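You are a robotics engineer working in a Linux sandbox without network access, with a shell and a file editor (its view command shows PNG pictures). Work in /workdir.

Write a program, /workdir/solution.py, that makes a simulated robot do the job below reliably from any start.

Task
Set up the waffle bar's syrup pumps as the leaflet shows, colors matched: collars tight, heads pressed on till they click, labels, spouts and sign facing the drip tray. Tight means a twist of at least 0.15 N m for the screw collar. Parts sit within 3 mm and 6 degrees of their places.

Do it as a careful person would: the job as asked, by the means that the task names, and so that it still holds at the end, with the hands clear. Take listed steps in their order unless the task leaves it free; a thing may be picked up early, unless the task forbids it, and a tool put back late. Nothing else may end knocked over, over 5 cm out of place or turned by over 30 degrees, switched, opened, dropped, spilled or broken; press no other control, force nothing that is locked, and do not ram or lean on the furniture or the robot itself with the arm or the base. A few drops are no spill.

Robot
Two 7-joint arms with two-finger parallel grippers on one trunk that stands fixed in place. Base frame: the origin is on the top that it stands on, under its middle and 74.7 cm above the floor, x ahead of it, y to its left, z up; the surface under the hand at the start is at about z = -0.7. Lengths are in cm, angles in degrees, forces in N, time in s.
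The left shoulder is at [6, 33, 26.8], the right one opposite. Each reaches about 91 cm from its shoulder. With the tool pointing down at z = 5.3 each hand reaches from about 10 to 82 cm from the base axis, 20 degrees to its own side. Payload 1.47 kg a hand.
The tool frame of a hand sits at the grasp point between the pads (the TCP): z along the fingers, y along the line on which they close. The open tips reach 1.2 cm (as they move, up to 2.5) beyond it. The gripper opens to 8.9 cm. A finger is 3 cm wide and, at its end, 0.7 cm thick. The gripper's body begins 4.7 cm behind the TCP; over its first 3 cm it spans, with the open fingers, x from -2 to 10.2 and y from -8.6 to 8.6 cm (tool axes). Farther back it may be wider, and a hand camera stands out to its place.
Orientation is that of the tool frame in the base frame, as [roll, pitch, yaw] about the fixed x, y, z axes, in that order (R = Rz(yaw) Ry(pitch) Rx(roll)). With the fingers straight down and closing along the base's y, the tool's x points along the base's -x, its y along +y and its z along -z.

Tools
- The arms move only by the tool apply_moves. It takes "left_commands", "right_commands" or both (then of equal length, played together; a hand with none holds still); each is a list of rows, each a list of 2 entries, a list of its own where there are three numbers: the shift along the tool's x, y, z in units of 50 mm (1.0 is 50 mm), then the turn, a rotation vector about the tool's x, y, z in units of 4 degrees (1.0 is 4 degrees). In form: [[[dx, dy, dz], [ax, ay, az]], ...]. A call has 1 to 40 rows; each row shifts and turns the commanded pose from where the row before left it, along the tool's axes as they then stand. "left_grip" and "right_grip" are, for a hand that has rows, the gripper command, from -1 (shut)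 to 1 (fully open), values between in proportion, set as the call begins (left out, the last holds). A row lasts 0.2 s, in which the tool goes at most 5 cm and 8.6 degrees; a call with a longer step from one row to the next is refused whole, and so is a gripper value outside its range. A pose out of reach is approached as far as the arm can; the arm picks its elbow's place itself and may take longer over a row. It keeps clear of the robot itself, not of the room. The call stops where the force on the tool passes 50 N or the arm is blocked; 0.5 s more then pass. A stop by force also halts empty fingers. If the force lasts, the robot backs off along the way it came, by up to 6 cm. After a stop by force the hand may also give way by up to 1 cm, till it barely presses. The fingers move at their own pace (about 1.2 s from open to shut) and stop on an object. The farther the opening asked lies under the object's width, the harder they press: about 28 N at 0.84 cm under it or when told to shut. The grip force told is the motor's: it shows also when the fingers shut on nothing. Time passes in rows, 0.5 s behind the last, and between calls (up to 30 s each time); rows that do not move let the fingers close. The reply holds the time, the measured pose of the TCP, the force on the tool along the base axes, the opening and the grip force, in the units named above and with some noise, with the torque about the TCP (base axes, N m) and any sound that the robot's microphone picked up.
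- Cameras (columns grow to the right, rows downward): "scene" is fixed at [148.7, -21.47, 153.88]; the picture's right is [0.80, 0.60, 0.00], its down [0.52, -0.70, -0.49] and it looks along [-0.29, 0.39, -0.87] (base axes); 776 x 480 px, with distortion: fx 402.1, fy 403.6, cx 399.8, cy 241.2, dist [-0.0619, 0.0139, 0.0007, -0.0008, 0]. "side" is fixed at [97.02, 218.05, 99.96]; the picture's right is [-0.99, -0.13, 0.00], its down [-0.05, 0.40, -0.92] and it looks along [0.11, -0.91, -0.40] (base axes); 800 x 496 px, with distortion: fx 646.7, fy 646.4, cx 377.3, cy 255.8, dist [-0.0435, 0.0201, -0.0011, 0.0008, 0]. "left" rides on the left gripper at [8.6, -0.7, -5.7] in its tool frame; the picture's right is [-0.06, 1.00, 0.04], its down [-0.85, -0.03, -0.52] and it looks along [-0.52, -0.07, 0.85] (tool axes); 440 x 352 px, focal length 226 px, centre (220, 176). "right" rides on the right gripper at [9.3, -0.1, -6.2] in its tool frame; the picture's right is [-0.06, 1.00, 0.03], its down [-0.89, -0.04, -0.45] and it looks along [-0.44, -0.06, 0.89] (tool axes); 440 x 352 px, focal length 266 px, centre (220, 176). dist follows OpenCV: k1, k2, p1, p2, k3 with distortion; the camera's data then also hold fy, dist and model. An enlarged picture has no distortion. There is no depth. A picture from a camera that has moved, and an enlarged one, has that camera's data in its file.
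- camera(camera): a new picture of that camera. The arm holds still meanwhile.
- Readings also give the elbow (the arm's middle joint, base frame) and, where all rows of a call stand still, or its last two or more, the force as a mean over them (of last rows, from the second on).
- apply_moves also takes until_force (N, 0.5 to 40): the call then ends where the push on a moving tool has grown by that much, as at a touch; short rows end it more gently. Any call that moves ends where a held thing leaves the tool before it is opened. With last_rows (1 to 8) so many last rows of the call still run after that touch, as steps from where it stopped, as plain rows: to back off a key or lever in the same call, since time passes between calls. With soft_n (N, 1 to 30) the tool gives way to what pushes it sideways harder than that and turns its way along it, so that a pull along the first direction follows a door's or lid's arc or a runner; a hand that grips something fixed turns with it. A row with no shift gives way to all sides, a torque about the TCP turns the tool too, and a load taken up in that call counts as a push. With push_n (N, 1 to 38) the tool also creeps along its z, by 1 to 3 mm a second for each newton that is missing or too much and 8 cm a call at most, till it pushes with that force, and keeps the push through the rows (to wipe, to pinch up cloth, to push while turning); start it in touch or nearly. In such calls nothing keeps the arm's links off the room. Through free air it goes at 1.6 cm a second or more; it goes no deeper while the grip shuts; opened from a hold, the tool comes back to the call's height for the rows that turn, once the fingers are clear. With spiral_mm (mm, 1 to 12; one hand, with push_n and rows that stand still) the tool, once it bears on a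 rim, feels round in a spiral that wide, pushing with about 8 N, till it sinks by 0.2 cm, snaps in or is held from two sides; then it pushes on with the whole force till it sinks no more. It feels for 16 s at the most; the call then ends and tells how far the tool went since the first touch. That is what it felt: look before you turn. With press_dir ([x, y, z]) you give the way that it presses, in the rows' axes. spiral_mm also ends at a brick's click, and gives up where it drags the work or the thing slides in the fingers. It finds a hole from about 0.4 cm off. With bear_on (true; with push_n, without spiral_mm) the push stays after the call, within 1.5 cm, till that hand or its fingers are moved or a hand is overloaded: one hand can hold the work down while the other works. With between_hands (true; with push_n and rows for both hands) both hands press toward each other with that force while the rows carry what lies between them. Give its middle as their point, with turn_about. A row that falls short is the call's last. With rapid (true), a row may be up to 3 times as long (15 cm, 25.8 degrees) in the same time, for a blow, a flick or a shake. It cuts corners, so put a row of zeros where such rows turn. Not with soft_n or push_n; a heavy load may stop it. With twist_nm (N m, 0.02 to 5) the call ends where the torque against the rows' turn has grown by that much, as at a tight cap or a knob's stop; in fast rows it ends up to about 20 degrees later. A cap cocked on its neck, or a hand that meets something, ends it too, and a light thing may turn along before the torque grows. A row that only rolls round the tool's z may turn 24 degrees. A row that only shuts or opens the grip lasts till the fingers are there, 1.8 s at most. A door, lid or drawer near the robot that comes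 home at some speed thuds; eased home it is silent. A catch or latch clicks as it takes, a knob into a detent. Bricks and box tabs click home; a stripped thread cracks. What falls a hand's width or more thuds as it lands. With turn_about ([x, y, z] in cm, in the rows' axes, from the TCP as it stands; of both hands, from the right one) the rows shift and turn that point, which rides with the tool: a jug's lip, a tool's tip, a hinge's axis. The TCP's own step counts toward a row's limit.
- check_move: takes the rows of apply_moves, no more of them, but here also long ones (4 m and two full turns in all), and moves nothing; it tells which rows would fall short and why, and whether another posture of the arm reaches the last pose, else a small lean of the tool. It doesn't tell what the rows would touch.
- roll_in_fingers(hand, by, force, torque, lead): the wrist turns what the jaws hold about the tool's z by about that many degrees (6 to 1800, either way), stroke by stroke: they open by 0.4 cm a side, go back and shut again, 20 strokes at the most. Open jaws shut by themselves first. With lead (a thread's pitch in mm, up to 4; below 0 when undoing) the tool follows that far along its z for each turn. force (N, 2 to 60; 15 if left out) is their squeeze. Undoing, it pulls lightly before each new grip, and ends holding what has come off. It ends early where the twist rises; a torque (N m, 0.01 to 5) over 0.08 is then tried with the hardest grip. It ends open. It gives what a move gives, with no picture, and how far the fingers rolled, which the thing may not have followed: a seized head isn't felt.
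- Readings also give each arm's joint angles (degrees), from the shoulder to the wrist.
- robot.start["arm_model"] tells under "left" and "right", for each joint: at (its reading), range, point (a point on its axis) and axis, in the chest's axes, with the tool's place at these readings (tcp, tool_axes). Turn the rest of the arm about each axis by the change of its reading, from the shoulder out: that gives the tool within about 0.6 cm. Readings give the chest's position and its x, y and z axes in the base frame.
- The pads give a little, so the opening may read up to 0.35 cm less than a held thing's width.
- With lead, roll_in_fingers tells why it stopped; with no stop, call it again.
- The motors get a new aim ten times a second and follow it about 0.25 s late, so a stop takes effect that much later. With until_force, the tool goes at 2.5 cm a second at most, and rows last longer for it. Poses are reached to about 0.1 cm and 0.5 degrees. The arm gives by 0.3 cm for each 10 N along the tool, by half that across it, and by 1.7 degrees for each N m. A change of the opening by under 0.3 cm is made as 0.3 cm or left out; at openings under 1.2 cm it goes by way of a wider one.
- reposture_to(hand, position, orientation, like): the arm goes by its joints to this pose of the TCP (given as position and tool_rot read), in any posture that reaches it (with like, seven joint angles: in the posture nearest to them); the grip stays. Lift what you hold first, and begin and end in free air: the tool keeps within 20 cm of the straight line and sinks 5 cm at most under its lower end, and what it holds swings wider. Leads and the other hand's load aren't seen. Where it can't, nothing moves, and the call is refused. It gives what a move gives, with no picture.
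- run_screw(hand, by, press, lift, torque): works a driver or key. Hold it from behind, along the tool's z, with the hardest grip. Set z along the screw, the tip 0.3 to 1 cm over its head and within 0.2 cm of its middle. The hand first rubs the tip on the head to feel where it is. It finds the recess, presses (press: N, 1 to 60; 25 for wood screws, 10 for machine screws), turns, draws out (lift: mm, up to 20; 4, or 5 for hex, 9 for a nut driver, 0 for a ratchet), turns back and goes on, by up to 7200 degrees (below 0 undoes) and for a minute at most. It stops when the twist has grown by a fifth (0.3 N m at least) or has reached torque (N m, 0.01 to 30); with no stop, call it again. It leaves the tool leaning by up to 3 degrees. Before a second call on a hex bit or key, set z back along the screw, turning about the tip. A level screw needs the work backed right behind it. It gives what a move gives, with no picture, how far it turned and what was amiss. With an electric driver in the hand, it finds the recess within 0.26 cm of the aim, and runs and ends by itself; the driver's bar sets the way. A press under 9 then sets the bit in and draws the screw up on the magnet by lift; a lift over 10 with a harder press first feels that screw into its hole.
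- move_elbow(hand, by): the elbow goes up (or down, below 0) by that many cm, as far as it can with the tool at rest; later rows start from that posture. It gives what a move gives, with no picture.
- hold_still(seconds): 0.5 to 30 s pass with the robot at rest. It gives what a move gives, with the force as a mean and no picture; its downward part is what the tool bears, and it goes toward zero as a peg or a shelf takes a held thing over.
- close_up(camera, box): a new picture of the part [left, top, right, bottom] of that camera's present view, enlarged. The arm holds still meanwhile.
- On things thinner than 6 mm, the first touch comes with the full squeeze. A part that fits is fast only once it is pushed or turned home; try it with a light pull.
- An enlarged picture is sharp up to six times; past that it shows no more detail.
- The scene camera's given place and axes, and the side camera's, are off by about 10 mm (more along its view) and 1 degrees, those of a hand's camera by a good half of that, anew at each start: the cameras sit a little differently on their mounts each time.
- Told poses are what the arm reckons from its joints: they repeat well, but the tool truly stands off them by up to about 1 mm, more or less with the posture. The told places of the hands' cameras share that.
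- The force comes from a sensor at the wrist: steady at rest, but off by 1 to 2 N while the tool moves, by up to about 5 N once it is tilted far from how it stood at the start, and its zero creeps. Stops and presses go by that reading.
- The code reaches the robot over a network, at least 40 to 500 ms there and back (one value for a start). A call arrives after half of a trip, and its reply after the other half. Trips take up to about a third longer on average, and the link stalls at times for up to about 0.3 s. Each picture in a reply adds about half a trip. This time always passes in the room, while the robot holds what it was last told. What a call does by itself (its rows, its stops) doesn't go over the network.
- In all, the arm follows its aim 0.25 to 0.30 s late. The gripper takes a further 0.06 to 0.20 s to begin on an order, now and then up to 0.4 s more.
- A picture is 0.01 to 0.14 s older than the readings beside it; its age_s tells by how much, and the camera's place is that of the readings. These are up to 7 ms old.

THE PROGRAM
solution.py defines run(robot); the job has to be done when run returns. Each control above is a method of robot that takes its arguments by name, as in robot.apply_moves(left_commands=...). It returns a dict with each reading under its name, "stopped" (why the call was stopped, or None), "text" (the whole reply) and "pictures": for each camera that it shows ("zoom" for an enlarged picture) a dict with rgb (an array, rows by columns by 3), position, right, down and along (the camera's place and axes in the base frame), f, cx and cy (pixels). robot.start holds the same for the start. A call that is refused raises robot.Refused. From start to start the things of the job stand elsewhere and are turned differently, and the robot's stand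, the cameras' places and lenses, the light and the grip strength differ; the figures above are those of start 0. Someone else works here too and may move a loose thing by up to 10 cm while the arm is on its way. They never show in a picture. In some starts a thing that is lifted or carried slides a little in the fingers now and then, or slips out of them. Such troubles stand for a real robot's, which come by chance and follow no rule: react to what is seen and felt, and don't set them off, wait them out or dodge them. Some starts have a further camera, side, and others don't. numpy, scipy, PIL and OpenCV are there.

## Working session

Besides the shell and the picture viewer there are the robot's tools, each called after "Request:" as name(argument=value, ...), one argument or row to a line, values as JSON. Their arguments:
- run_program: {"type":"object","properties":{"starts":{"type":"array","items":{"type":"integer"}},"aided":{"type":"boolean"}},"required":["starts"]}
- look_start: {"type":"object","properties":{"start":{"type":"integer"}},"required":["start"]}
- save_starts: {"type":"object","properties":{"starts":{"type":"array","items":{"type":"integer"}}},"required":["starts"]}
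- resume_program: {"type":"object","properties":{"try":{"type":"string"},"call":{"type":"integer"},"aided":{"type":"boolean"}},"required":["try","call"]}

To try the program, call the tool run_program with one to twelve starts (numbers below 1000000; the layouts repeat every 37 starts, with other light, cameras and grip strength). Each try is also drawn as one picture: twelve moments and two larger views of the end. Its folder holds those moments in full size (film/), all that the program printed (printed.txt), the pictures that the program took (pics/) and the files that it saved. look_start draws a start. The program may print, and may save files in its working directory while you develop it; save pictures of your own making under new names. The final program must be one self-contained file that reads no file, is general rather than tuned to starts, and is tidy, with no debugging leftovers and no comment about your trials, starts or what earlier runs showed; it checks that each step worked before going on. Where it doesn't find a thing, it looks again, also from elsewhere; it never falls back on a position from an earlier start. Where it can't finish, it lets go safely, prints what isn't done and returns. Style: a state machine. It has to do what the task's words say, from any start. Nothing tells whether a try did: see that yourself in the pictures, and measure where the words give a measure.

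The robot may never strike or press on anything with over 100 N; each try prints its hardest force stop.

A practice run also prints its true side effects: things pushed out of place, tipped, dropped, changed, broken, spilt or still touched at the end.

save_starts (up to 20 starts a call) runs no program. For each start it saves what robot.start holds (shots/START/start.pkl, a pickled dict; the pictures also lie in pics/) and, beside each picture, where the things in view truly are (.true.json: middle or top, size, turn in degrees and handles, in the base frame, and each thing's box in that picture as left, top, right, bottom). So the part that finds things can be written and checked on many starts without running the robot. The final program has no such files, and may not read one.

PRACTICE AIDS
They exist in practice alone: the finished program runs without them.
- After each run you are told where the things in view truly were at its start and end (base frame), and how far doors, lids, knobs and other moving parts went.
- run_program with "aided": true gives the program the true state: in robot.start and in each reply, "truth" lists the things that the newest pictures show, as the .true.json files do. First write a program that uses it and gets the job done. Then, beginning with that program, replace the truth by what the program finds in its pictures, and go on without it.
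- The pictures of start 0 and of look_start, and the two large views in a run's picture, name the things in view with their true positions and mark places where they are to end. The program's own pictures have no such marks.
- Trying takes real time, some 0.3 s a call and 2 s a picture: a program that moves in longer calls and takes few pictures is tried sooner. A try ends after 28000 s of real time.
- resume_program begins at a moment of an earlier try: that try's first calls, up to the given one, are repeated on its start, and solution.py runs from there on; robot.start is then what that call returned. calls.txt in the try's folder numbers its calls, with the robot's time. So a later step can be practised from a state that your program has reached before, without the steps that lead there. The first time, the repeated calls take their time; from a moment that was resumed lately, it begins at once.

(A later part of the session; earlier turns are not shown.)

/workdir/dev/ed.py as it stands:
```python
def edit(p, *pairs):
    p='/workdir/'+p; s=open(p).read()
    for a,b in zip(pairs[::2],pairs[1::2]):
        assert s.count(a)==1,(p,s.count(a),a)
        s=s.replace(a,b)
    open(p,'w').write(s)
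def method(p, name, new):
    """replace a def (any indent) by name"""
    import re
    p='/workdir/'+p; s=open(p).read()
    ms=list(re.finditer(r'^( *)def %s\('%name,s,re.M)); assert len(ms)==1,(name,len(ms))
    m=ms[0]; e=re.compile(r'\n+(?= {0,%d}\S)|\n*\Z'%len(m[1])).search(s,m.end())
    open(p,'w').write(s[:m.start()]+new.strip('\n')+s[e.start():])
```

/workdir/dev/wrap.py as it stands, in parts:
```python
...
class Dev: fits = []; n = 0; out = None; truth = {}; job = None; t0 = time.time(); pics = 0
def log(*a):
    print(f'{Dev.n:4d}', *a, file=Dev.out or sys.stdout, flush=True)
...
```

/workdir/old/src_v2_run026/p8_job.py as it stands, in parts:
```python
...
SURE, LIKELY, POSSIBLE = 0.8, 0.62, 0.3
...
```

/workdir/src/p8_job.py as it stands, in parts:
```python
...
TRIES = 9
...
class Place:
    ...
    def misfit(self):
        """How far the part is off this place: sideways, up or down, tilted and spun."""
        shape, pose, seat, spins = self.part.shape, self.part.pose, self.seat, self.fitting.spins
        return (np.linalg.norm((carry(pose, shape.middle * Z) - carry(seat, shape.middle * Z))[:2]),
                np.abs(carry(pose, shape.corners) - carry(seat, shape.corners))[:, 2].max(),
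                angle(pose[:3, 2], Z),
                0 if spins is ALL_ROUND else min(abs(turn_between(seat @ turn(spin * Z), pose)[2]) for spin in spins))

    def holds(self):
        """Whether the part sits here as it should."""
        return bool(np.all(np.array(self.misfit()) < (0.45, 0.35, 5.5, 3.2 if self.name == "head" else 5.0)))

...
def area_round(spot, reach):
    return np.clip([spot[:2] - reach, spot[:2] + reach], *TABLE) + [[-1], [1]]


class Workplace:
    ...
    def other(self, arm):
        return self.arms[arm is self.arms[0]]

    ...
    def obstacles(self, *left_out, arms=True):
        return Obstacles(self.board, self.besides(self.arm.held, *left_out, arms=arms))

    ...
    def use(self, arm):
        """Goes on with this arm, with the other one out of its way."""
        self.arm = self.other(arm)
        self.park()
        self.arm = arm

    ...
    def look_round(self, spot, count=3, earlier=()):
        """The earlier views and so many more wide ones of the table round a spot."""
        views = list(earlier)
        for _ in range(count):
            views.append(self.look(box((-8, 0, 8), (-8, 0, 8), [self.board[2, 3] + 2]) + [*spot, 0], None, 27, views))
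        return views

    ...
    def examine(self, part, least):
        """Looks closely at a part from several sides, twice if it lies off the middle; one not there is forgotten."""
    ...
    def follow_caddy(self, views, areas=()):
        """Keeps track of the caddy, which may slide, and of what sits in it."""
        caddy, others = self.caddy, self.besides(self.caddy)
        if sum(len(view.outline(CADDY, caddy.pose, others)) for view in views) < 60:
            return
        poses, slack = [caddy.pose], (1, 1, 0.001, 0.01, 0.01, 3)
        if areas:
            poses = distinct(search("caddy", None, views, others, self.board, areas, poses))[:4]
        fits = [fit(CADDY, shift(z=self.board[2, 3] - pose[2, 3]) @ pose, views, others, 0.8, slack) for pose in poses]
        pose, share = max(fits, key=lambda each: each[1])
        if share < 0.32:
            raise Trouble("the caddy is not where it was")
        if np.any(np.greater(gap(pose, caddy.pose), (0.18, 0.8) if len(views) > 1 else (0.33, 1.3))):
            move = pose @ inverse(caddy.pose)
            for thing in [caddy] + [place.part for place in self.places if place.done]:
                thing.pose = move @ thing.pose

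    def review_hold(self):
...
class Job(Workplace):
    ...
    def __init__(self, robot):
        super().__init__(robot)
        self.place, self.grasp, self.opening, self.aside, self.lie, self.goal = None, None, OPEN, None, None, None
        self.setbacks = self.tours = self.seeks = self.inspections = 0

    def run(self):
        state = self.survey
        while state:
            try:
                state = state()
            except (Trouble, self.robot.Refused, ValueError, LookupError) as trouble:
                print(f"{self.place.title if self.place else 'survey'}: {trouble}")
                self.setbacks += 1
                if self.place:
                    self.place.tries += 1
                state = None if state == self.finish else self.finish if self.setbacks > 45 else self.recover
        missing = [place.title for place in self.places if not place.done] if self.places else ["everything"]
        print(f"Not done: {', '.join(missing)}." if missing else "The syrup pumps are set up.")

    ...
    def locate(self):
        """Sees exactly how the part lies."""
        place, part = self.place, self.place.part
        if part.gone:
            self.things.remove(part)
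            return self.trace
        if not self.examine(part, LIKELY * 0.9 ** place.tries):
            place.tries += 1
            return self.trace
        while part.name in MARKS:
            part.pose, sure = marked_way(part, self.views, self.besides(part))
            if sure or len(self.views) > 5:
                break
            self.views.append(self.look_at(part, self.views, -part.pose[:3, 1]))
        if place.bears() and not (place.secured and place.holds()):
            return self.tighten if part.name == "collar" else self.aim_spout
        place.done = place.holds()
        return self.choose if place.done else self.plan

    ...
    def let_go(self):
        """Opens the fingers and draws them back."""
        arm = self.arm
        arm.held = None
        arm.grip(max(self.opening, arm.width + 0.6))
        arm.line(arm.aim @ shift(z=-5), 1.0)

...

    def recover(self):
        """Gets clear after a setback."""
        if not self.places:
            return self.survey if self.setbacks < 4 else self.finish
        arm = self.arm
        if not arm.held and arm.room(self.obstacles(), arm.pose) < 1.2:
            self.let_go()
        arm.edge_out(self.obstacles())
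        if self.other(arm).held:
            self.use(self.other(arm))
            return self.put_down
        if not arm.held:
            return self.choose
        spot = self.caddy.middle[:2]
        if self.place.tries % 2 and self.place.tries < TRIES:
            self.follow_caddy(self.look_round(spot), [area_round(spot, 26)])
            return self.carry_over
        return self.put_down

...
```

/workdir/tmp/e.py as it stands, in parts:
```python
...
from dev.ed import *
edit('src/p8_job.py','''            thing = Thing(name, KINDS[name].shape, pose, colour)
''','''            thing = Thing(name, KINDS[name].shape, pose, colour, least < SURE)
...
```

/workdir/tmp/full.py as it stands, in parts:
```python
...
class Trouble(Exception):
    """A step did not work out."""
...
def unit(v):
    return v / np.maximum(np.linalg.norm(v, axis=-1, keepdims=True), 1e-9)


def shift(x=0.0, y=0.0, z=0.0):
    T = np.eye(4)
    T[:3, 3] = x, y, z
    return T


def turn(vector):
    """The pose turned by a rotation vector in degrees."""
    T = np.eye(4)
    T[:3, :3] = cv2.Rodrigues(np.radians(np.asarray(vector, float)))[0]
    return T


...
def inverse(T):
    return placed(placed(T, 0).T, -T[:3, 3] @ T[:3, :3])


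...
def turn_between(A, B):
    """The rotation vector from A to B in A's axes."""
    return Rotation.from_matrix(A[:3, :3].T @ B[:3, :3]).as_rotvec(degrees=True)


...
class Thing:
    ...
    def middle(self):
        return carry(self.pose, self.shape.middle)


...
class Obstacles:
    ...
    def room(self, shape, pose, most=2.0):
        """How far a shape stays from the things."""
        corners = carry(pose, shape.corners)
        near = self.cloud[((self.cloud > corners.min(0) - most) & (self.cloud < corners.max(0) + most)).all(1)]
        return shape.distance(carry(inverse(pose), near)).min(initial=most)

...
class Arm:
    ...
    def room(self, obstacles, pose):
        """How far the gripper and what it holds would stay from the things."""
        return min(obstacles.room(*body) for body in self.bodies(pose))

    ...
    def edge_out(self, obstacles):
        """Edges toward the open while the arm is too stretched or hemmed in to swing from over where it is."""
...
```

```bash
cd /workdir && cat dev/t_check.py dev/x_drop.py dev/wrap.py dev/full.py mk.sh dev/ed.py
```

```text
"""python -m dev.t_check 'glob' names: replay check states; compare free fit with the fit at the seat"""
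from dev.full import *
import dev.full as F
names=sys.argv[2].split(',')
for f in sorted(glob.glob('runs/'+sys.argv[1])):
    r=f.split('/')[1]; C=records(f+'/calls.pkl'); S=records(f+'/states.pkl'); rec=F.records
    for s,s2 in zip(S,S[1:]):
        if s['name']!='check': continue
        F.records=lambda p: C if 'calls' in p else [s]
        job,calls,st=load(r,s['n']); F.records=rec
        place=job.place; part=place.part
        if place.name not in names: continue
        V=pics(job,calls,s['n']+1,s2['n'])
        if len(V)!=4: continue
        views,wide=V[::2],V[1::2]
        job.follow_caddy(wide); others=job.besides(part)
        score,part.pose=search(part.name,part.colour,views,others,job.board,(),[part.pose,placed(part.pose,place.seat[:3,3])])[0]
        job.refine(part,views)
        _,free=fit(part.shape,part.pose,views,others,0.2,(.01,.01,.01,.01,.01,.01))
        seat=frame(place.seat[:3,3],part.pose[:3,0],Z)
        p,share=fit(part.shape,seat,views,others,0.3,(0.1,0.1,0.03,.01,.01,3))
        print(r,s['n'],place.name,s2['name'],np.round(place.misfit(),2),f'free {free:.2f} seat {share:.2f} ratio {share/free:.2f}',(p-seat)[:3,3].round(2),flush=True)

# dev stress test: opens the fingers on the way now and then
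_carry = Job.carry_over
def _dropping(self):
    arm, place = self.arm, self.place
    if not hasattr(Dev, 'rng'): Dev.rng = np.random.default_rng(int(abs(self.board[0, 3]) * 1e4)); Dev.dropped = set()
    first = place.title not in Dev.dropped; Dev.dropped.add(place.title)
    if first and Dev.rng.uniform() < dict(tray=.15, grate=.15, sign=.5, barrel=.12).get(place.name, .25):
        part = arm.held; rng = Dev.rng
        top = shift(z=max(rng.uniform(7, 11.5) - arm.height(self.obstacles(), arm.aim), 0)) @ arm.aim
        arm.line(top)
        way = unit((place.seat - part.pose)[:3, 3] * (1, 1, 0))
        goal = shift(*way * rng.uniform(0, 3) + 1.5 * Z) @ top @ turn(unit(rng.normal(size=3) * (1, 1, 0)) * rng.uniform(5, 30 if part.shape.radius < 8 else 10))
        if arm.room(self.obstacles(), goal) > 1.2: arm.line(goal)
        arm.held, part.gone = None, True
        arm.grip(min(arm.width + 1.5, OPEN))
        raise Trouble('the part slipped (DEV)')
    return _carry(self)
Job.carry_over = _dropping


# ================= DEV WRAPPER (not part of the final program) =================
import pickle, os, sys, time, traceback, copy
np.set_printoptions(precision=2, suppress=True, linewidth=220)
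MID = dict(caddy=(3.75,-3.85,1.9), tray=(0,0,.9), grate=(0,0,.7), sign=(0,0,5), crock=(0,0,4.5), barrel=(0,0,5.1), collar=(0,0,.8), head=(0,-2,1.25), leaflet=(0,0,13.25))
class Dev: fits = []; n = 0; out = None; truth = {}; job = None; t0 = time.time(); pics = 0
def log(*a):
    print(f'{Dev.n:4d}', *a, file=Dev.out or sys.stdout, flush=True)
def pv(T): return f"{T[:3,3].round(2)} z{T[:3,2].round(2)} yaw{np.degrees(np.arctan2(T[1,0],T[0,0])):.1f}"
def terr(name, pose):
    m = carry(pose, np.array(MID[name], float))
    ts = [t for t in Dev.truth.values() if t['name'].split()[-1] == name]
    if not ts: return ''
    t = min(ts, key=lambda t: np.linalg.norm(m - t['centre']))
    return f"ERR{(m - t['centre']).round(2)} tilt {angle(pose[:3,2], Z):.1f}/{t['tilt']} yaw {t['yaw']}"
class Recorder:
    def __init__(self, robot):
        self._r, self.start, self.Refused = robot, robot.start, robot.Refused
        self._k = 0; self._dump(('start', {}, robot.start))
    def _dump(self, item):
        name, kw, r = item
        if isinstance(r, dict):
            self._rd = {**self.__dict__.get('_rd', {}), **{k: v for k, v in r.items() if k.startswith(('left_', 'right_'))}}; r = {**self._rd, **r}
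        if isinstance(r, dict) and r.get('pictures'):
            r = dict(r); r['pictures'] = {k: {**p, 'rgb': cv2.imencode('.jpg', np.ascontiguousarray(p['rgb']), [cv2.IMWRITE_JPEG_QUALITY, 98, cv2.IMWRITE_JPEG_SAMPLING_FACTOR, cv2.IMWRITE_JPEG_SAMPLING_FACTOR_444])[1]} for k, p in r['pictures'].items()}
        with open('calls.pkl', 'ab') as f: pickle.dump((Dev.n, name, kw, r), f)
    def __getattr__(self, name):
        if name.startswith('_'): raise AttributeError(name)
        def call(**kw):
            Dev.n += 1
            opts = {k: (np.round(v, 2).tolist() if not isinstance(v, str) else v) for k, v in kw.items() if 'commands' not in k and k not in ('box', 'like', 'camera', 'hand', 'position', 'orientation')}
            try: r = getattr(self._r, name)(**kw)
            except self.Refused as e:
                log('   REFUSED', name, opts, np.round(kw.get('position', 0), 1), np.round(kw.get('like', 0)), e); self._dump((name, kw, str(e))); raise
            self._dump((name, kw, r))
            if name == 'close_up':
                Dev.pics += 1; Dev.truth = dict(enumerate(r.get('truth') or []))
                log('   .pic', kw['camera'])
            else:
                side = kw.get('hand') or ('left' if 'left_commands' in kw else 'right')
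                extra = {k: v for k, v in r.items() if k not in ('pictures','text','truth','t','chest position','chest axes','arm_model') and not k.startswith(('left_','right_')) and 'joints allow' not in k and v is not None and k != 'stops so far'}
                extra = {k: (v.split('hand): ')[-1].split('; the comm')[0].replace('the force on the tool changed by as much as was asked', 'TOUCH') if isinstance(v, str) else v) for k, v in extra.items() if not k.startswith('stopped in')}
                if name != 'check_move': log('   ' + ('!' if extra or set(opts) - {side + '_grip', 'until_force'} else '.') + side[0], name[:5], len(kw.get(side + '_commands', [])), opts or '', r.get(side + '_position'), r.get(side + '_tool_rot'), 'F', r.get(side + '_force'), 'w', r.get(side + '_gripper_width'), extra or '')
            return r
        return call
def snapshot(job, name):
    st = dict(name=name, n=Dev.n)
    shapes = {id(k.shape): n for n, k in KINDS.items()}; shapes[id(HOLDERS)] = 'holders'
    class P(pickle.Pickler):
        def persistent_id(self, o):
            if isinstance(o, Shape) and id(o) in shapes: return ('shape', shapes[id(o)])
            if o is job.robot: return ('robot', 0)
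            if o is job.arms[0].readings: return ('readings', 0)
            if isinstance(o, View): return ('view', (getattr(o, 'n', 0), job.arms[1].lens is o.lens))
            if isinstance(o, Fitting): return ('fitting', [n for n, f in FITTINGS.items() if f is o][0])
    import types; m = sys.modules.setdefault(Arm.__module__, types.ModuleType(Arm.__module__)); m.__dict__.update({k: globals()[k] for k in ('Thing','Lens','Arm','Chain','Place','Grasp','Shape','Imprint')})
    import io; b = io.BytesIO(); P(b).dump(job.__dict__); st['job'] = b.getvalue()
    with open('states.pkl', 'ab') as f: pickle.dump(st, f)
def records(path):
    out = []
    with open(path, 'rb') as f:
        while True:
            try: out.append(pickle.load(f))
            except Exception: return out
            if isinstance(out[-1], tuple) and isinstance(out[-1][3], dict) and 'left_position' not in out[-1][3]:
                out[-1][3].update({k: v for k, v in [o for o in out[:-1] if isinstance(o[3], dict)][-1][3].items() if k.startswith(('left_', 'right_'))})
def decode(r):
    if isinstance(r, dict) and r.get('pictures'):
        r = dict(r); r['pictures'] = {k: {**p, 'rgb': cv2.imdecode(p['rgb'], 1)} for k, p in r['pictures'].items()}
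    return r
def view_of(rec, arm):
    n, name, kw, r = rec; r = decode(r); side = kw['camera']
    v = View(r['pictures']['zoom'], arm.lens, arm.mount, r[side+'_gripper_width']); v.n = n; v.truth = r.get('truth'); return v
def restore(folder, n, robot, readings):
    import io
    st = [s for s in records(folder + '/states.pkl') if s['n'] <= n]
    st = [s for s in st if s['n'] == st[-1]['n']][0]
    calls = {c[0]: c for c in records(folder + '/calls.pkl')}; views = []
    class U(pickle.Unpickler):
        def find_class(self, module, name):
            return globals()[name] if name in ('Thing','Lens','Arm','Chain','Place','Grasp','Shape','Imprint') else super().find_class(module, name)
        def persistent_load(self, p):
            k, v = p
            if k == 'view':
                if v[0] not in calls: return None
                views.append((View.__new__(View), v)); return views[-1][0]
            return {'shape': lambda: HOLDERS if v == 'holders' else KINDS[v].shape, 'robot': lambda: robot, 'readings': lambda: readings, 'fitting': lambda: FITTINGS[v]}[k]()
    job = Job.__new__(Job); job.__dict__.update(U(io.BytesIO(st['job'])).load())
    for v, (k, left) in views: v.__dict__.update(view_of(calls[k], job.arms[int(left)]).__dict__)
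    for arm in job.arms:
        if not hasattr(arm.chain, 'shy'):
            arm.chain.shy = 24.0
            for t in job.things:
                if t.name == 'leaflet': arm.chain.mind(t)
    job.__dict__.setdefault('seeks', 0)
    for t in job.things: t.__dict__.setdefault('gone', False)
    Dev.job = job
    return job, st
def spy(owner, name, after):
    f = owner[name] if isinstance(owner, dict) else getattr(owner, name)
    def g(*a, **k):
        t = time.process_time(); r = f(*a, **k); after(r, time.process_time() - t, *a, **k); return r
    if isinstance(owner, dict): owner[name] = g
    else: setattr(owner, name, g)
def state_spy(name):
    f = getattr(Job, name)
    def g(self):
        log(f'== {name} [{self.place and self.place.title}] {self.arm.side} {time.time() - Dev.t0:.0f}s')
        if Dev.out: snapshot(self, name)
        try: return f(self)
        except Trouble as e: log('TROUBLE', e); raise
        except Exception as e: log('TROUBLE EXC', traceback.format_exc()); raise
    setattr(Job, name, g)
for _n in 'survey read_labels choose seek trace locate plan pick carry_over insert tighten press check recover finish hand_over put_down inspect take_stock aim_spout nudge'.split():
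    if hasattr(Job, _n): state_spy(_n)
def distinct2(found): return [(s, p) for k, (s, p) in enumerate(found) if all(gap(p, b)[0] > 3 for _, b in found[:k])]
def _search(r, t, name, colour, *a, **k):
    d = distinct2(r)[:4]
    log(' search', name, colour or '', [round(float(s), 2) for s, _ in d], pv(r[0][1]) if r else '', terr(name, r[0][1]) if r else '', f'{t:.1f}s')
spy(globals(), 'search', _search)
spy(globals(), 'plan_pick', lambda r, t, arm, part, *a: log(' plan_pick', arm.side, f'{r[0]:.1f}', r[1] and pv(part.pose @ r[1].pose), r[2], f'{t:.1f}s'))
spy(globals(), 'marked_way', lambda r, t, *a: log(' marked', pv(r[0]), r[1]))
spy(Arm, 'shoot', lambda r, t, *a: setattr(r, 'n', Dev.n))
spy(Arm, 'travel', lambda r, t, *a: t > 3 and log(' slow travel', f'{t:.1f}s'))
spy(Job, 'refine', lambda r, t, self, part, *a: log(' refine', part.name, pv(part.pose), terr(part.name, part.pose)))
spy(Job, 'review_hold', lambda r, t, self, *a: log(' hold', 'SLID' if r else '', Dev.fits[-1], max(Dev.fits[-28:-1]), 'vs grasp', (self.arm.hold @ self.grasp.pose)[:3,3].round(2), turn_between(np.eye(4), self.arm.hold @ self.grasp.pose).round(1), terr(self.arm.held.name, self.arm.held.pose)))
spy(Job, 'above_seat', lambda r, t, *a: log(' above', round(r, 2)))
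spy(Place, 'misfit', lambda r, t, *a: log(' misfit', np.round(r, 2)))
def _fit(r, t, shape, pose, views, *a, **k):
    who = sys._getframe(2).f_code.co_name
    if who == '<genexpr>': who = sys._getframe(3).f_code.co_name
    if who in ('slide', 'trial'): Dev.fits = Dev.fits[-30:] + [round(float(r[1]), 2)]
    elif who == 'follow_caddy': log('   caddy', len(views), f'share {r[1]:.2f}', (r[0] - pose)[:2,3].round(2), f'{gap(pose, r[0])[1]:.1f} stray {CADDY.stray(pose, r[0]):.2f}', terr('caddy', r[0]))
    elif who not in ('settled', 'refine'): log('   fit', who, len(views), f'share {r[1]:.2f}', (carry(r[0], shape.middle) - carry(pose, shape.middle)).round(2), f'{gap(pose, r[0])[1]:.1f}')
spy(globals(), 'fit', _fit)
def run(robot):
    Dev.out = open('trace.txt', 'w')
    if RESUME: Dev.n = RESUME[1]
    robot = Recorder(robot)
    try:
        if RESUME:
            job, st = restore('/workdir/runs/' + RESUME[0], RESUME[1], robot, dict(robot.start))
            first = getattr(job, RESUME[2] if len(RESUME) > 2 else st['name'])
            def once(): del job.survey; return first
            job.survey = once
        else: job = Job(robot)
        Dev.job = job
        job.run()
    except Exception:
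        log(traceback.format_exc()); print(traceback.format_exc()[-600:])
    import resource
    print(f'mem {resource.getrusage(0).ru_maxrss // 1024} calls {Dev.n} pics {Dev.pics} real {time.time() - Dev.t0:.0f}s cpu {time.process_time():.0f}s')
"""src + dev wrapper, importable offline."""
import glob, sys
sys.path.insert(0,'/workdir')
_src = '\n'.join(open(f).read() for f in sorted(glob.glob('/workdir/src/p*.py'))) + '\nRESUME=None\n' + open('/workdir/dev/wrap.py').read()
open('/workdir/tmp/full.py','w').write(_src)
exec(compile(_src, '/workdir/tmp/full.py', 'exec'))
Dev.out = None; _log = log
def log(*a):
    if Dev.out: _log(*a)
from dev.mont import montage
def draw(view, things, others=(), scale=2, colour=(0,255,0)):
    im = cv2.resize(view.rgb, None, fx=scale, fy=scale, interpolation=cv2.INTER_CUBIC)
    for t in things:
        w = view.outline(t.shape, t.pose, [o for o in others if o is not t])
        for p in view.project(carry(t.pose, t.shape.points[w]))[0] * scale - 0.5:
            cv2.circle(im, tuple((p * 16).astype(int)), 12, colour, -1, cv2.LINE_AA, 4)
    return im
def load(run, n):
    """job as it was at the last state change at or before call n, and the calls."""
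    folder = '/workdir/runs/' + run
    calls = {c[0]: c for c in records(folder + '/calls.pkl')}
    st = [s for s in records(folder + '/states.pkl') if s['n'] <= n][-1]
    readings = {}
    for k in sorted(calls):
        if k <= st['n'] and isinstance(calls[k][3], dict): readings.update(calls[k][3])
    job, st = restore(folder, n, None, readings)
    return job, calls, st
def pics(job, calls, a, b):
    return [view_of(calls[k], job.arms[calls[k][2]['camera'] == 'left']) for k in sorted(calls) if a <= k <= b and calls[k][1] == 'close_up']
#!/bin/bash
# mk.sh final | dev ['("run",call[,"state"])'] [extra.py]
cd /workdir
if [ "$1" = final ]; then cat src/p*.py > solution.py
else (cat src/p*.py; echo; echo "RESUME = ${2:-None}"; cat dev/wrap.py $3) > solution.py; fi
python -m py_compile solution.py && wc -l solution.py
def edit(p, *pairs):
    p='/workdir/'+p; s=open(p).read()
    for a,b in zip(pairs[::2],pairs[1::2]):
        assert s.count(a)==1,(p,s.count(a),a)
        s=s.replace(a,b)
    open(p,'w').write(s)
def method(p, name, new):
    """replace a def (any indent) by name"""
    import re
    p='/workdir/'+p; s=open(p).read()
    ms=list(re.finditer(r'^( *)def %s\('%name,s,re.M)); assert len(ms)==1,(name,len(ms))
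    m=ms[0]; e=re.compile(r'\n+(?= {0,%d}\S)|\n*\Z'%len(m[1])).search(s,m.end())
    open(p,'w').write(s[:m.start()]+new.strip('\n')+s[e.start():])
```

```bash
cd /workdir && cat src/p6_move.py
```

```text
# ------------------------------------------------------------------ moving

OPEN, CRUISE = 8.9, 11.5
PICTURE = np.array([440, 352])
STILL = [[0, 0, 0], [0, 0, 0]]
RISES = (0, 4, 9, 15, 22)


class Obstacles:
    """The table, the board and the things to keep clear of."""

    def __init__(self, board, things):
        skins = [carry(thing.pose, thing.shape.skin) for thing in things]
        self.board, self.cloud = board, np.vstack(skins)
        self.tree = cKDTree(np.vstack([skin for thing, skin in zip(things, skins) if thing.shape is not PEDESTAL]))

    def room(self, shape, pose, most=2.0):
        """How far a shape stays from the things."""
        corners = carry(pose, shape.corners)
        near = self.cloud[((self.cloud > corners.min(0) - most) & (self.cloud < corners.max(0) + most)).all(1)]
        return shape.distance(carry(inverse(pose), near)).min(initial=most)

    def headroom(self, shape, pose):
        """How far a shape stays from the board and the table."""
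        return over_floor(self.board, carry(pose, shape.corners)).min()

    def link_room(self, spines):
        """How far arms stay from everything; each is given by a chain of points along its links."""
        beads = np.stack([spines[:, k] * (1 - share) + spines[:, k + 1] * share
                          for k in range(3) for share in np.linspace(0.16, 1, 7)])
        apart = np.minimum(self.tree.query(beads, distance_upper_bound=15)[0], beads[..., 2] - self.board[2, 3])
        return np.minimum(apart[:3].min(0) - SHOULDER_RADIUS, apart[3:].min(0) - LINK_RADIUS)


def why_stopped(reply):
    return reply.get("stopped") or next((key for key in reply if "out of reach" in key), None)


class Arm:
    """One arm with its gripper and camera; both arms share the readings."""

    def __init__(self, robot, side, readings):
        self.robot, self.side, self.readings = robot, side, readings
        self.chain = Chain(readings["arm_model"][side], readings["chest position"], readings["chest axes"])
        self.shoulder, self.aim = self.chain.points[0], self.pose
        self.outward = np.sign(self.shoulder[1])
        picture = readings["pictures"][side]
        self.mount = inverse(self.pose) @ frame(picture["position"], picture["right"], picture["along"])
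        self.focus, self.lens = picture["f"], Lens()
        self.held, self.hold, self.imprint, self.held_width, self.heard = None, None, None, 0.0, ""

    def reading(self, name):
        return np.array(self.readings[f"{self.side}_{name}"])

    @property
    def pose(self):
        T = shift(*self.reading("position"))
        T[:3, :3] = Rotation.from_euler("xyz", self.reading("tool_rot"), degrees=True).as_matrix()
        return T

    @property
    def width(self):
        return float(self.reading("gripper_width"))

    def body(self):
        """The links and the gripper, as things."""
        spine = self.chain.forward(self.reading("joint angles")[None])[1][0, SPINE]
        links = Shape(vague=[rod(a, b, LINK_RADIUS) for a, b in zip(spine, spine[1:])], lines=[spine], grain=2.5)
        return [Thing("links", links, np.eye(4)), Thing("hand", hand(self.width), self.pose)]

    def call(self, control, aim=None, **arguments):
        """Calls the robot, keeping its readings, its commanded pose and its sounds; what is held has to stay held."""
        reply = getattr(self.robot, control)(**arguments)
        self.readings.update(reply)
        self.aim = self.pose if aim is None or why_stopped(reply) else aim
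        self.heard += str(reply.get("heard") or "")
        if self.held:
            self.held.pose = self.pose @ self.hold
            empty = self.width < max(self.held_width - 1.1, self.held_width * 0.4)
            if empty or "left the tool" in str(why_stopped(reply)):
                self.held.gone, self.held = True, None
                raise Trouble("the part slipped out of the fingers")
        return reply

    def rows(self, rows, aim=None, **options):
        return why_stopped(self.call("apply_moves", aim, **{f"{self.side}_commands": rows}, **options))

    def line(self, goal, step=2.0, **options):
        """Moves straight to a pose in rows of about this step; gives why it was stopped, if it was."""
        length, swing = gap(self.aim, goal)
        poses = [blend(self.aim, goal, share) for share in np.linspace(0, 1, int(max(length / step, swing / 6)) + 2)]
        for first in range(0, len(poses) - 1, 40):
            leg = poses[first:first + 41]
            rows = [[list((inverse(a) @ b)[:3, 3] / 5), list(turn_between(a, b) / 4)] for a, b in zip(leg, leg[1:])]
            stopped = self.rows(rows, leg[-1], **options)
            if stopped:
                return stopped
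        return None

    def swing(self, goal, joints, stages):
        """Moves to a pose by the joints, in so many stages; gives why it was stopped, if it was."""
        postures = np.linspace(self.reading("joint angles"), joints, stages + 1)[1:]
        for pose, posture in zip([*self.chain.forward(postures)[0][:-1], goal], postures):
            angles = Rotation.from_matrix(pose[:3, :3]).as_euler("xyz", degrees=True)
            stopped = why_stopped(self.call("reposture_to", pose, hand=self.side, position=list(pose[:3, 3]),
                                            orientation=list(angles), like=list(posture)))
            if stopped:
                return stopped
        return None

    def grip(self, width):
        self.rows([STILL], self.aim, **{f"{self.side}_grip": float(np.clip(2 * width / OPEN - 1, -1, 1))})

    def bear_down(self, most):
        """Pushes down harder and harder, giving way sideways, until something clicks or the push is this hard."""
        rest = self.reading("force")
        for _ in range(int(6 + most / 3)):
            force = self.reading("force") - rest
            if "snap" in self.heard or force[2] > most or self.line(shift(*0.025 * force[:2], -0.2) @ self.aim):
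                break
        self.line(self.pose)

    def bodies(self, pose):
        return [(hand(self.width), pose)] + ([(self.held.shape, pose @ self.hold)] if self.held else [])

    def room(self, obstacles, pose):
        """How far the gripper and what it holds would stay from the things."""
        return min(obstacles.room(*body) for body in self.bodies(pose))

    def height(self, obstacles, pose):
        """How far the gripper and what it holds would stay over the board."""
        return min(carry(at, shape.corners)[:, 2].min() for shape, at in self.bodies(pose)) - obstacles.board[2, 3]

    def tops(self, obstacles, pose):
        """The poses over this one from which to swing, from the cruising height up."""
        return [shift(z=max(CRUISE - self.height(obstacles, pose), 0) + rise) @ pose for rise in RISES]

    def can_swing(self, obstacles, start, end):
        """Whether the joints can go straight from one posture to another, high over all that may lie about."""
        steps = int(np.abs((end - start) * [3, 3, 2, 3, 2, 2, 1]).max() / 10) + 2
        poses, points, _ = self.chain.forward(np.linspace(start, end, steps))
        return (obstacles.link_room(points[:, SPINE]).min() > 0
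                and all(self.height(obstacles, pose) > CRUISE - 1.2 for pose in poses)
                and all(self.room(obstacles, pose) > 1.2 for pose in poses))

    def route(self, goal, obstacles, level):
        """The lowest way to a pose from some level up: the poses and postures to swing through on the way over."""
        bends = [shift(x, y * self.outward, 36) @ turn(spin * Z) @ DOWN
                 for x, y in ((48, 30), (54, 5)) for spin in (180, 90, -90)]
        poses, count = self.tops(obstacles, self.aim) + self.tops(obstacles, goal) + bends, len(RISES)
        joints, reached, *_ = self.chain.solve(poses)
        joints[:count, 6] += 360 * np.round((self.reading("joint angles")[6] - joints[:count, 6]) / 360)
        if not reached[0]:
            joints[0], reached[0] = self.reading("joint angles"), True
        usable = [k for k, pose in enumerate(poses) if reached[k] and self.room(obstacles, pose) > 1.2]
        pairs = [(a, b) for a in usable for b in usable if a < count <= b < 2 * count and a + b - count >= level]
        pairs.sort(key=lambda pair: pair[0] ** 2 + (pair[1] - count) ** 2)
        free = functools.lru_cache(maxsize=None)(lambda a, b: self.can_swing(obstacles, joints[a], joints[b]))
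        for way in pairs + [(a, bend, b) for a, b in pairs for bend in usable if bend >= 2 * count]:
            if all(map(free, way, way[1:])):
                return [(poses[k], joints[k]) for k in way]
        raise NoWay(f"the {self.side} arm has no free way")

    def travel(self, goal, obstacles):
        """Goes to a pose: straight up, over by the joints, and gently down."""
        for level, stages in ((0, 1), (0, 3), (2, 6), (4, 6), (6, 1)):
            (top, _), *swings = self.route(goal, obstacles, level)
            stopped = gap(top, self.aim)[0] > 0.3 and self.line(top)
            try:
                for pose, joints in swings:
                    stopped = stopped or self.swing(pose, joints, stages)
            except self.robot.Refused:
                continue
            stopped = stopped or gap(goal, self.aim)[0] > 0.01 and self.line(goal, 0.5, until_force=10)
            if stopped:
                raise Trouble(f"the {self.side} arm did not get there: {stopped}")
            return
        raise NoWay(f"the {self.side} arm has no free way")

    def edge_out(self, obstacles):
        """Edges toward the open while the arm is too stretched or hemmed in to swing from over where it is."""
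        for _ in range(4):
            tops = self.tops(obstacles, self.aim)
            joints, reached, *_ = self.chain.solve(tops)
            if any(self.can_swing(obstacles, posture, posture) for posture in joints[reached]):
                break
            self.line(tops[0])
            self.line(shift(*4 * unit((48, 30 * self.outward, 36) - self.aim[:3, 3])) @ self.aim, 0.5, until_force=10)

    def facing(self, eye):
        """The tool's pose that puts the camera at this pose."""
        return eye @ inverse(self.mount)

    def shoot(self, points=None):
        """A view from the hand's camera, enlarged on these points."""
        low, high = np.zeros(2), PICTURE
        if points is not None:
            seen = carry(inverse(self.pose @ self.mount @ self.lens.offset), points)
            pixels = np.clip(PICTURE / 2 + self.focus * seen[:, :2] / np.maximum(seen[:, 2:], 1), 0, PICTURE)
            half = PICTURE / 2 * max(np.max(np.ptp(pixels, axis=0) / PICTURE), 0.25)
            middle = np.clip((pixels.min(0) + pixels.max(0)) / 2, half, PICTURE - half)
            low, high = middle - half, middle + half
        reply = self.call("close_up", self.aim, camera=self.side, box=[round(float(v), 2) for v in (*low, *high)])
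        return View(reply["pictures"]["zoom"], self.lens, self.mount, self.width)
```

```bash
cd /workdir && cat > tmp/e1.py <<'EOF'
from dev.ed import *
P='src/p8_job.py'
edit(P,
'''    def holds(self):
''','''    def near(self):
        """Whether the part is about at this place, or over it."""
        return bool(self.part and self.misfit()[0] < 1.5)

    def holds(self):
''',
'''        if share < 0.32:
            raise Trouble("the caddy is not where it was")
        if np.any(np.greater(gap(pose, caddy.pose), (0.18, 0.8) if len(views) > 1 else (0.33, 1.3))):
            move = pose @ inverse(caddy.pose)
            for thing in [caddy] + [place.part for place in self.places if place.done]:
                thing.pose = move @ thing.pose
''','''        moved = np.any(np.greater(gap(pose, caddy.pose), (0.18, 0.8) if len(views) > 1 else (0.33, 1.3)))
        if share < 0.32 and not areas:
            raise Trouble("the caddy is not where it was")
        if share >= 0.32 and moved:
            move, riders = pose @ inverse(caddy.pose), [place.part for place in self.places if place.near()]
            for thing in {caddy, *riders} - {self.arm.held}:
                thing.pose = move @ thing.pose
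''',
'''        if not self.examine(part, LIKELY * 0.9 ** place.tries):
''','''        if not self.examine(part, POSSIBLE if place.near() and not part.doubtful else LIKELY * 0.9 ** place.tries):
''')
method(P,'recover','''
    def recover(self):
        """Gets clear after a setback; after one at the caddy, makes sure where that stands."""
        if not self.places:
            return self.survey if self.setbacks < 4 else self.finish
        arm, place, spot = self.arm, self.place, self.caddy.middle[:2]
        if not arm.held and arm.room(self.obstacles(), arm.pose) < 1.2:
            self.let_go()
        arm.edge_out(self.obstacles())
        if self.other(arm).held:
            self.use(self.other(arm))
            return self.put_down
        if arm.held and not (place.tries % 2 and place.tries < TRIES):
            return self.put_down
        if place and (arm.held or place.near()) and self.failed != self.recover:
            self.follow_caddy(self.look_round(spot), [area_round(spot, 26)])
        return self.carry_over if arm.held else self.choose
''')
edit(P,
'''        self.setbacks = self.tours = self.seeks = self.inspections = 0
''','''        self.setbacks = []
        self.tours = self.seeks = self.inspections = 0
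''',
'''                self.setbacks += 1
''','''                self.setbacks.append(state)
''',
'''self.finish if self.setbacks > 45 else self.recover''','''self.finish if len(self.setbacks) > 45 else self.recover''',
'''self.survey if self.setbacks < 4 else''','''self.survey if len(self.setbacks) < 4 else''',
'''self.failed != self.recover''','''self.setbacks[-1] != self.recover''')
EOF
PYTHONPATH=. python tmp/e1.py && grep -n "setbacks" src/*.py dev/*.py; cat dev/fake.py | head -120
```

```text
src/p8_job.py:307:        self.setbacks = []
src/p8_job.py:317:                self.setbacks.append(state)
src/p8_job.py:320:                state = None if state == self.finish else self.finish if len(self.setbacks) > 45 else self.recover
src/p8_job.py:705:            return self.survey if len(self.setbacks) < 4 else self.finish
src/p8_job.py:715:        if place and (arm.held or place.near()) and self.setbacks[-1] != self.recover:
"""Crude offline robot: perfect motion, flat-shaded pictures. python -m dev.fake START"""
from dev.full import *
from dev.truth import things as tthings, start as tstart
RGB = dict(brown=(125,85,70), wood=(205,160,95), white=(245,245,240), cream=(235,220,180), black=(60,60,60), steel=(150,155,155), vague=(140,150,148), red=(200,35,50), blue=(35,70,200), orange=(235,130,35))
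class Fake:
    class Refused(Exception): pass
    def __init__(self, s, change=None):
        self.start = tstart(s); self.r = {k: v for k, v in self.start.items() if k != 'pictures'}
        self.arms = {side: Arm(None, side, dict(self.start)) for side in ('left','right')}
        self.pose = {k: a.pose for k, a in self.arms.items()}; self.w = dict(left=8.88, right=8.88); self.held = {}
        self.T = []
        for t in tthings(s):
            k = t['name'].split()[-1]
            if k in KINDS:
                col = {'maple':'orange','blueberry':'blue','strawberry':'red'}.get(t['name'].split()[0], t['name'].split()[0]) if k in ('crock','head') else None
                self.T.append(Thing(k, KINDS[k].shape, shift(*t['centre']) @ turn(t['yaw']*Z) @ turn(t['tilt']*X) @ shift(*-np.array(MID[k])), col))
        self.cp = [t for t in self.T if t.name == 'caddy'][0].pose
        self.T.append(Thing('holders', HOLDERS, self.cp)); self.hulls = {}; self.events = change(self) if change else None
    def reply(self, **more):
        for k, T in self.pose.items():
            q, ok, sp, _ = self.arms[k].chain.solve([T])
            if not ok[0]: log('FAKE: unreachable', k, pv(T))
            self.r.update({k+'_position': list(T[:3,3].round(2).tolist()), k+'_tool_rot': Rotation.from_matrix(T[:3,:3]).as_euler('xyz', degrees=True).round(2).tolist(), k+'_gripper_width': self.w[k], k+'_joint angles': q[0], k+'_elbow': sp[0,1], k+'_mean force': [0,0,0]})
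        return {**self.r, 'stopped': None, 'pictures': {}, **more}
    def apply_moves(self, **kw):
        side = 'left' if 'left_commands' in kw else 'right'; job = Dev.job; rows = kw[side+'_commands']
        assert 1 <= len(rows) <= 40
        if side+'_grip' in kw:
            w = (kw[side+'_grip'] + 1) * 4.45
            if side in self.held and w > self.w[side]:
                t = self.held.pop(side)[0]; p = job.place
                if not self.held:
                    if gap(t.pose, p.seat)[0] < p.fitting.snug + .1 + 1.5 * (t.name == 'head'): t.pose = placed(t.pose, p.seat[:3,3])
                    else: t.pose = shift(z=-over_floor(self.cp, carry(t.pose, t.shape.corners)).min()) @ t.pose
            elif side not in self.held:
                for t in self.T:
                    p = carry(inverse(self.pose[side]) @ t.pose, t.shape.skin); p = p[(abs(p[:,0]) < 1.35) & (abs(p[:,1]) < self.w[side]/2) & (p[:,2] < 2.2) & (p[:,2] > -1.5)]
                    if len(p) > 2 and t.name in FITTINGS:
                        ww = job.grasp.width if t.name == job.place.name else np.ptp(p[:,1])
                        if w < ww: w = ww; self.held[side] = (t, inverse(self.pose[side]) @ t.pose)
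            else: w = self.w[side]
            self.w[side] = round(float(w), 2)
        for d, a in rows:
            if np.linalg.norm(d) > 1 or np.linalg.norm(a) * 4 > 8.6: raise self.Refused('row too long')
            self.pose[side] = self.pose[side] @ shift(*np.array(d)*5) @ turn(np.array(a)*4)
            if side in self.held:
                t, h = self.held[side]; t.pose = self.pose[side] @ h; p = job.place
                if self.events and self.events(side, t):
                    del self.held[side]; self.w[side] = 0.0
                    return self.reply(stopped='the held thing left the tool')
                if 'until_force' in kw and self.pose[side][2,:3] @ d < -1e-4 and (np.linalg.norm((t.pose-p.seat)[:2,3]) < .5 and t.pose[2,3] < p.seat[2,3] + p.fitting.snug - .4 or over_floor(self.cp, carry(t.pose, t.shape.corners)).min() < 0): return self.reply(stopped='force')
        return self.reply(**({'heard': 'snap', 'stopped': 'touch'} if self.w[side] == 0 and kw.get('until_force', 0) == 4 else {}))
    def roll_in_fingers(self, **kw): return self.reply(stopped='the twist at the wrist rose to the torque asked for', **{'fingers rolled': 750})
    def reposture_to(self, hand, position, orientation, like):
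        T = shift(*position); T[:3,:3] = Rotation.from_euler('xyz', orientation, degrees=True).as_matrix(); self.pose[hand] = T
        if hand in self.held:
            t, h = self.held[hand]; t.pose = T @ h
            if self.events and self.events(hand, t):
                del self.held[hand]; self.w[hand] = 0.0
                return self.reply(stopped='the held thing left the tool')
        return self.reply()
    def move_elbow(self, **kw): return self.reply()
    def hold_still(self, **kw): return self.reply()
    def close_up(self, camera, box):
        a = self.arms[camera]; C = self.pose[camera] @ a.mount; z = 440 / (box[2] - box[0])
        f, c = a.focus * z, (np.array([220,176]) - box[:2]) * z
        im = np.zeros((704, 880, 3), np.uint8); im[:] = (240,190,110); zb = np.zeros((704,880), np.float32)
        u, v = np.meshgrid((np.arange(880)+.5)/2, (np.arange(704)+.5)/2); rays = np.dstack([(u-c[0])/f, (v-c[1])/f, np.ones_like(u)]).astype(np.float32)
        def poly(P, col, n=None, bias=0):
            q = carry(inverse(C), P)
            if q[:,2].min() < 0.5: return
            px = (c + f * q[:,:2] / q[:,2:]) * 2 - .5
            lo = np.clip(np.floor(px.min(0)).astype(int), 0, [880,704]); hi = np.clip(np.ceil(px.max(0)).astype(int) + 1, 0, [880,704])
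            if (hi <= lo).any(): return
            m = np.zeros((hi-lo)[::-1], np.uint8); cv2.fillConvexPoly(m, ((px - lo) * 16).round().astype(np.int32), 1, 8, 4)
            nn = n @ C[:3,:3]; d = nn @ q[0]
            if d > -1e-3: return
            sl = np.s_[lo[1]:hi[1], lo[0]:hi[0]]; inv = np.minimum(rays[sl] @ nn / d, 1 / q[:,2].min()) * (1 + bias); m = (m > 0) & (inv > zb[sl])
            zb[sl][m] = inv[m]; im[sl][m] = np.clip(np.array(col) * (0.8 + 0.2 * n[2] + .08 * n[0] + .04 * n[1]), 0, 255)
        for x in range(-38, 44, 10):
            for y in (-28, -11): poly(carry(self.cp, np.array([(x,y,0),(min(x+10,44),y,0),(min(x+10,44),y+17,0),(x,y+17,0)], float)), (225,200,150), Z)
        for t in self.T + [Thing('fingers', gripper(round(self.w[k],1), False), self.pose[k]) for k in self.pose]:
            q = carry(inverse(C), t.middle)
            if q[2] > t.shape.radius + 1 and (abs(c + f*q[:2]/q[2] - [220,176]) > np.array([220,176]) + 1.5*f*t.shape.radius/q[2]).any(): continue
            paints = dict(caddy=['brown']*2, holders=['wood']*4, leaflet=['white'], tray=['vague'], grate=['vague']*2, sign=['wood'], crock=['cream',t.colour,'cream'], barrel=['white']*4+['steel'], collar=['black'], head=[t.colour]*4, fingers=['black']*8)[t.name]
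            for so, pa in zip(t.shape.solids, paints):
                if id(so) not in self.hulls:
                    h = ConvexHull(so); fs = []
                    for e in np.unique(h.equations.round(5), axis=0):
                        P = so[abs(so @ e[:3] + e[3]) < 2e-3]; F = frame(P.mean(0), [.3,.5,.7], e[:3]); l = carry(inverse(F), P); fs.append((P[np.argsort(np.arctan2(l[:,1], l[:,0]))], e[:3]))
                    self.hulls[id(so)] = fs
                for P, n in self.hulls[id(so)]: poly(carry(t.pose, P), RGB[pa], t.pose[:3,:3] @ n)
            rect = lambda x, y, z: np.array([(x[0],y,z[0]),(x[1],y,z[0]),(x[1],y,z[1]),(x[0],y,z[1])], float)
            marks = dict(caddy=lambda: [(loop(2.82,2.82,3.8)+[x,0,0], (90,55,40), Z) for x in POCKETS] + [(loop(2.9,.5,3.8)+[*SLOT,0], (70,45,35), Z), (loop(12.15,2.83,1.38)+[*RECESS,0], (100,65,52), Z)] + [(rect((x-3.2,x+3.2),-4,(1.7,3.3)), RGB[k], -Y) for x, k in zip(POCKETS, ('orange','blue','red'))],
                tray=lambda: [(loop(11.73,2.42,1.75,.2), (90,105,100), Z)], grate=lambda: [(loop(.2,1.7,1.35,.19)+[x,0,0], (40,40,40), Z) for x in np.linspace(-11.05,11.05,23)],
                crock=lambda: [(lathe((.84,9)), (40,35,30), Z), (rect((-2.2,2.2),-2.68,(2.9,6.3)), RGB[t.colour], -Y)], collar=lambda: [(lathe((.74,1.56)), (20,20,20), Z), (lathe((1.45,0)), (25,25,25), -Z)], sign=lambda: [(rect((-2.5,2.5),-.4,(5,9.7)), (40,40,40), -Y)]).get(t.name, list)()
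            for P, col, n in marks: poly(carry(t.pose, P), col, t.pose[:3,:3] @ n, 2e-3)
        im = cv2.resize(im, (440,352), interpolation=cv2.INTER_AREA)
        truth = [dict(name=t.name, centre=carry(t.pose, np.array(MID[t.name], float)), tilt=round(angle(t.pose[:3,2], Z)), yaw=round(np.degrees(np.arctan2(t.pose[1,0], t.pose[0,0])))) for t in self.T if t.name in MID]
        return self.reply(truth=truth, pictures={'zoom': dict(rgb=im, position=C[:3,3], right=C[:3,0], down=C[:3,1], along=C[:3,2], f=f, cx=c[0], cy=c[1])})
def go(s, change=None, tag=''):
    import os, shutil
    d = f'/workdir/runs/000_fake{s}{tag}'; shutil.rmtree(d, ignore_errors=True); os.makedirs(d); os.chdir(d)
    run(Fake(s, change))
if __name__ == '__main__': go(int(sys.argv[1]))
```

```bash
cd /workdir && cat > tmp/e1.py <<'EOF'
from dev.ed import *
P='src/p8_job.py'
edit(P,
'''        self.setbacks = []
        self.tours = self.seeks = self.inspections = 0
''','''        self.setbacks = self.tours = self.seeks = self.inspections = 0
''',
'''                self.setbacks.append(state)
''','''                self.setbacks += 1
''',
'''self.finish if len(self.setbacks) > 45 else self.recover''','''self.finish if self.setbacks > 45 else self.recover''')
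method(P,'recover','''
    def recover(self):
        """Gets clear after a setback; a held part is in turn tried again and put down."""
        if not self.places:
            return self.survey if self.setbacks < 4 else self.finish
        arm, place = self.arm, self.place
        if not arm.held and arm.room(self.obstacles(), arm.pose) < 1.2:
            self.let_go()
        arm.edge_out(self.obstacles())
        if self.other(arm).held:
            self.use(self.other(arm))
            return self.put_down
        if place and place.tries < TRIES and (place.tries % 2 if arm.held else place.near()):
            return self.find_caddy
        return self.put_down if arm.held else self.choose

    def find_caddy(self):
        """Makes sure where the caddy stands, since it may have slid."""
        spot = self.caddy.middle[:2]
        with contextlib.suppress(NoWay):
            self.follow_caddy(self.look_round(spot), [area_round(spot, 26)])
        return self.carry_over if self.arm.held else self.choose
''')
edit('dev/wrap.py',"aim_spout nudge'","aim_spout nudge find_caddy'")
EOF
PYTHONPATH=. python tmp/e1.py
cat > dev/x_shift.py <<'EOF'

# dev stress test: spoils the believed place of the caddy now and then
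def _shifting(name, chance):
    f = getattr(Job, name)
    def g(self):
        if not hasattr(Dev, 'rng2'): Dev.rng2 = np.random.default_rng(int(abs(self.board[0, 3]) * 1e4)); Dev.shifted = set()
        key = (name, self.place.title); first = key not in Dev.shifted; Dev.shifted.add(key); rng = Dev.rng2
        if first and rng.uniform() < chance:
            size = rng.choice([0.6, 1.0, 1.5, 2.5, 5])
            about = shift(*self.caddy.middle)
            move = about @ shift(*unit(rng.normal(size=3) * (1, 1, 0)) * size) @ turn(rng.normal() * 2 * size ** .5 * Z) @ inverse(about)
            log('DEV SHIFT', name, size, turn_between(np.eye(4), move).round(1))
            for thing in {self.caddy, *[p.part for p in self.places if p.near()]} - {self.arm.held}:
                thing.pose = move @ thing.pose
        return f(self)
    setattr(Job, name, g)
_shifting('check', 0.2); _shifting('carry_over', 0.12)
EOF
cat > dev/fake_x.py <<'EOF'
"""python -m dev.fake_x START extra.py"""
import dev.full as F, sys
exec(open(sys.argv[2]).read(), F.__dict__)
from dev.fake import go
go(int(sys.argv[1]))
EOF
export OMP_NUM_THREADS=1; (python -m dev.fake_x 9 dev/x_shift.py > tmp/f9.txt 2>&1 &) ; python -m dev.fake_x 10 dev/x_shift.py > tmp/f10.txt 2>&1; sleep 30; cat tmp/f9.txt tmp/f10.txt; grep -h -E "DEV SHIFT|   caddy|TROUBLE" runs/000_fake9/trace.txt | cut -c1-150 | head -60
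```

```text
Still running in the background as job /tmp/bash_jobs.1000/268627727c53 (pid 14646).
```

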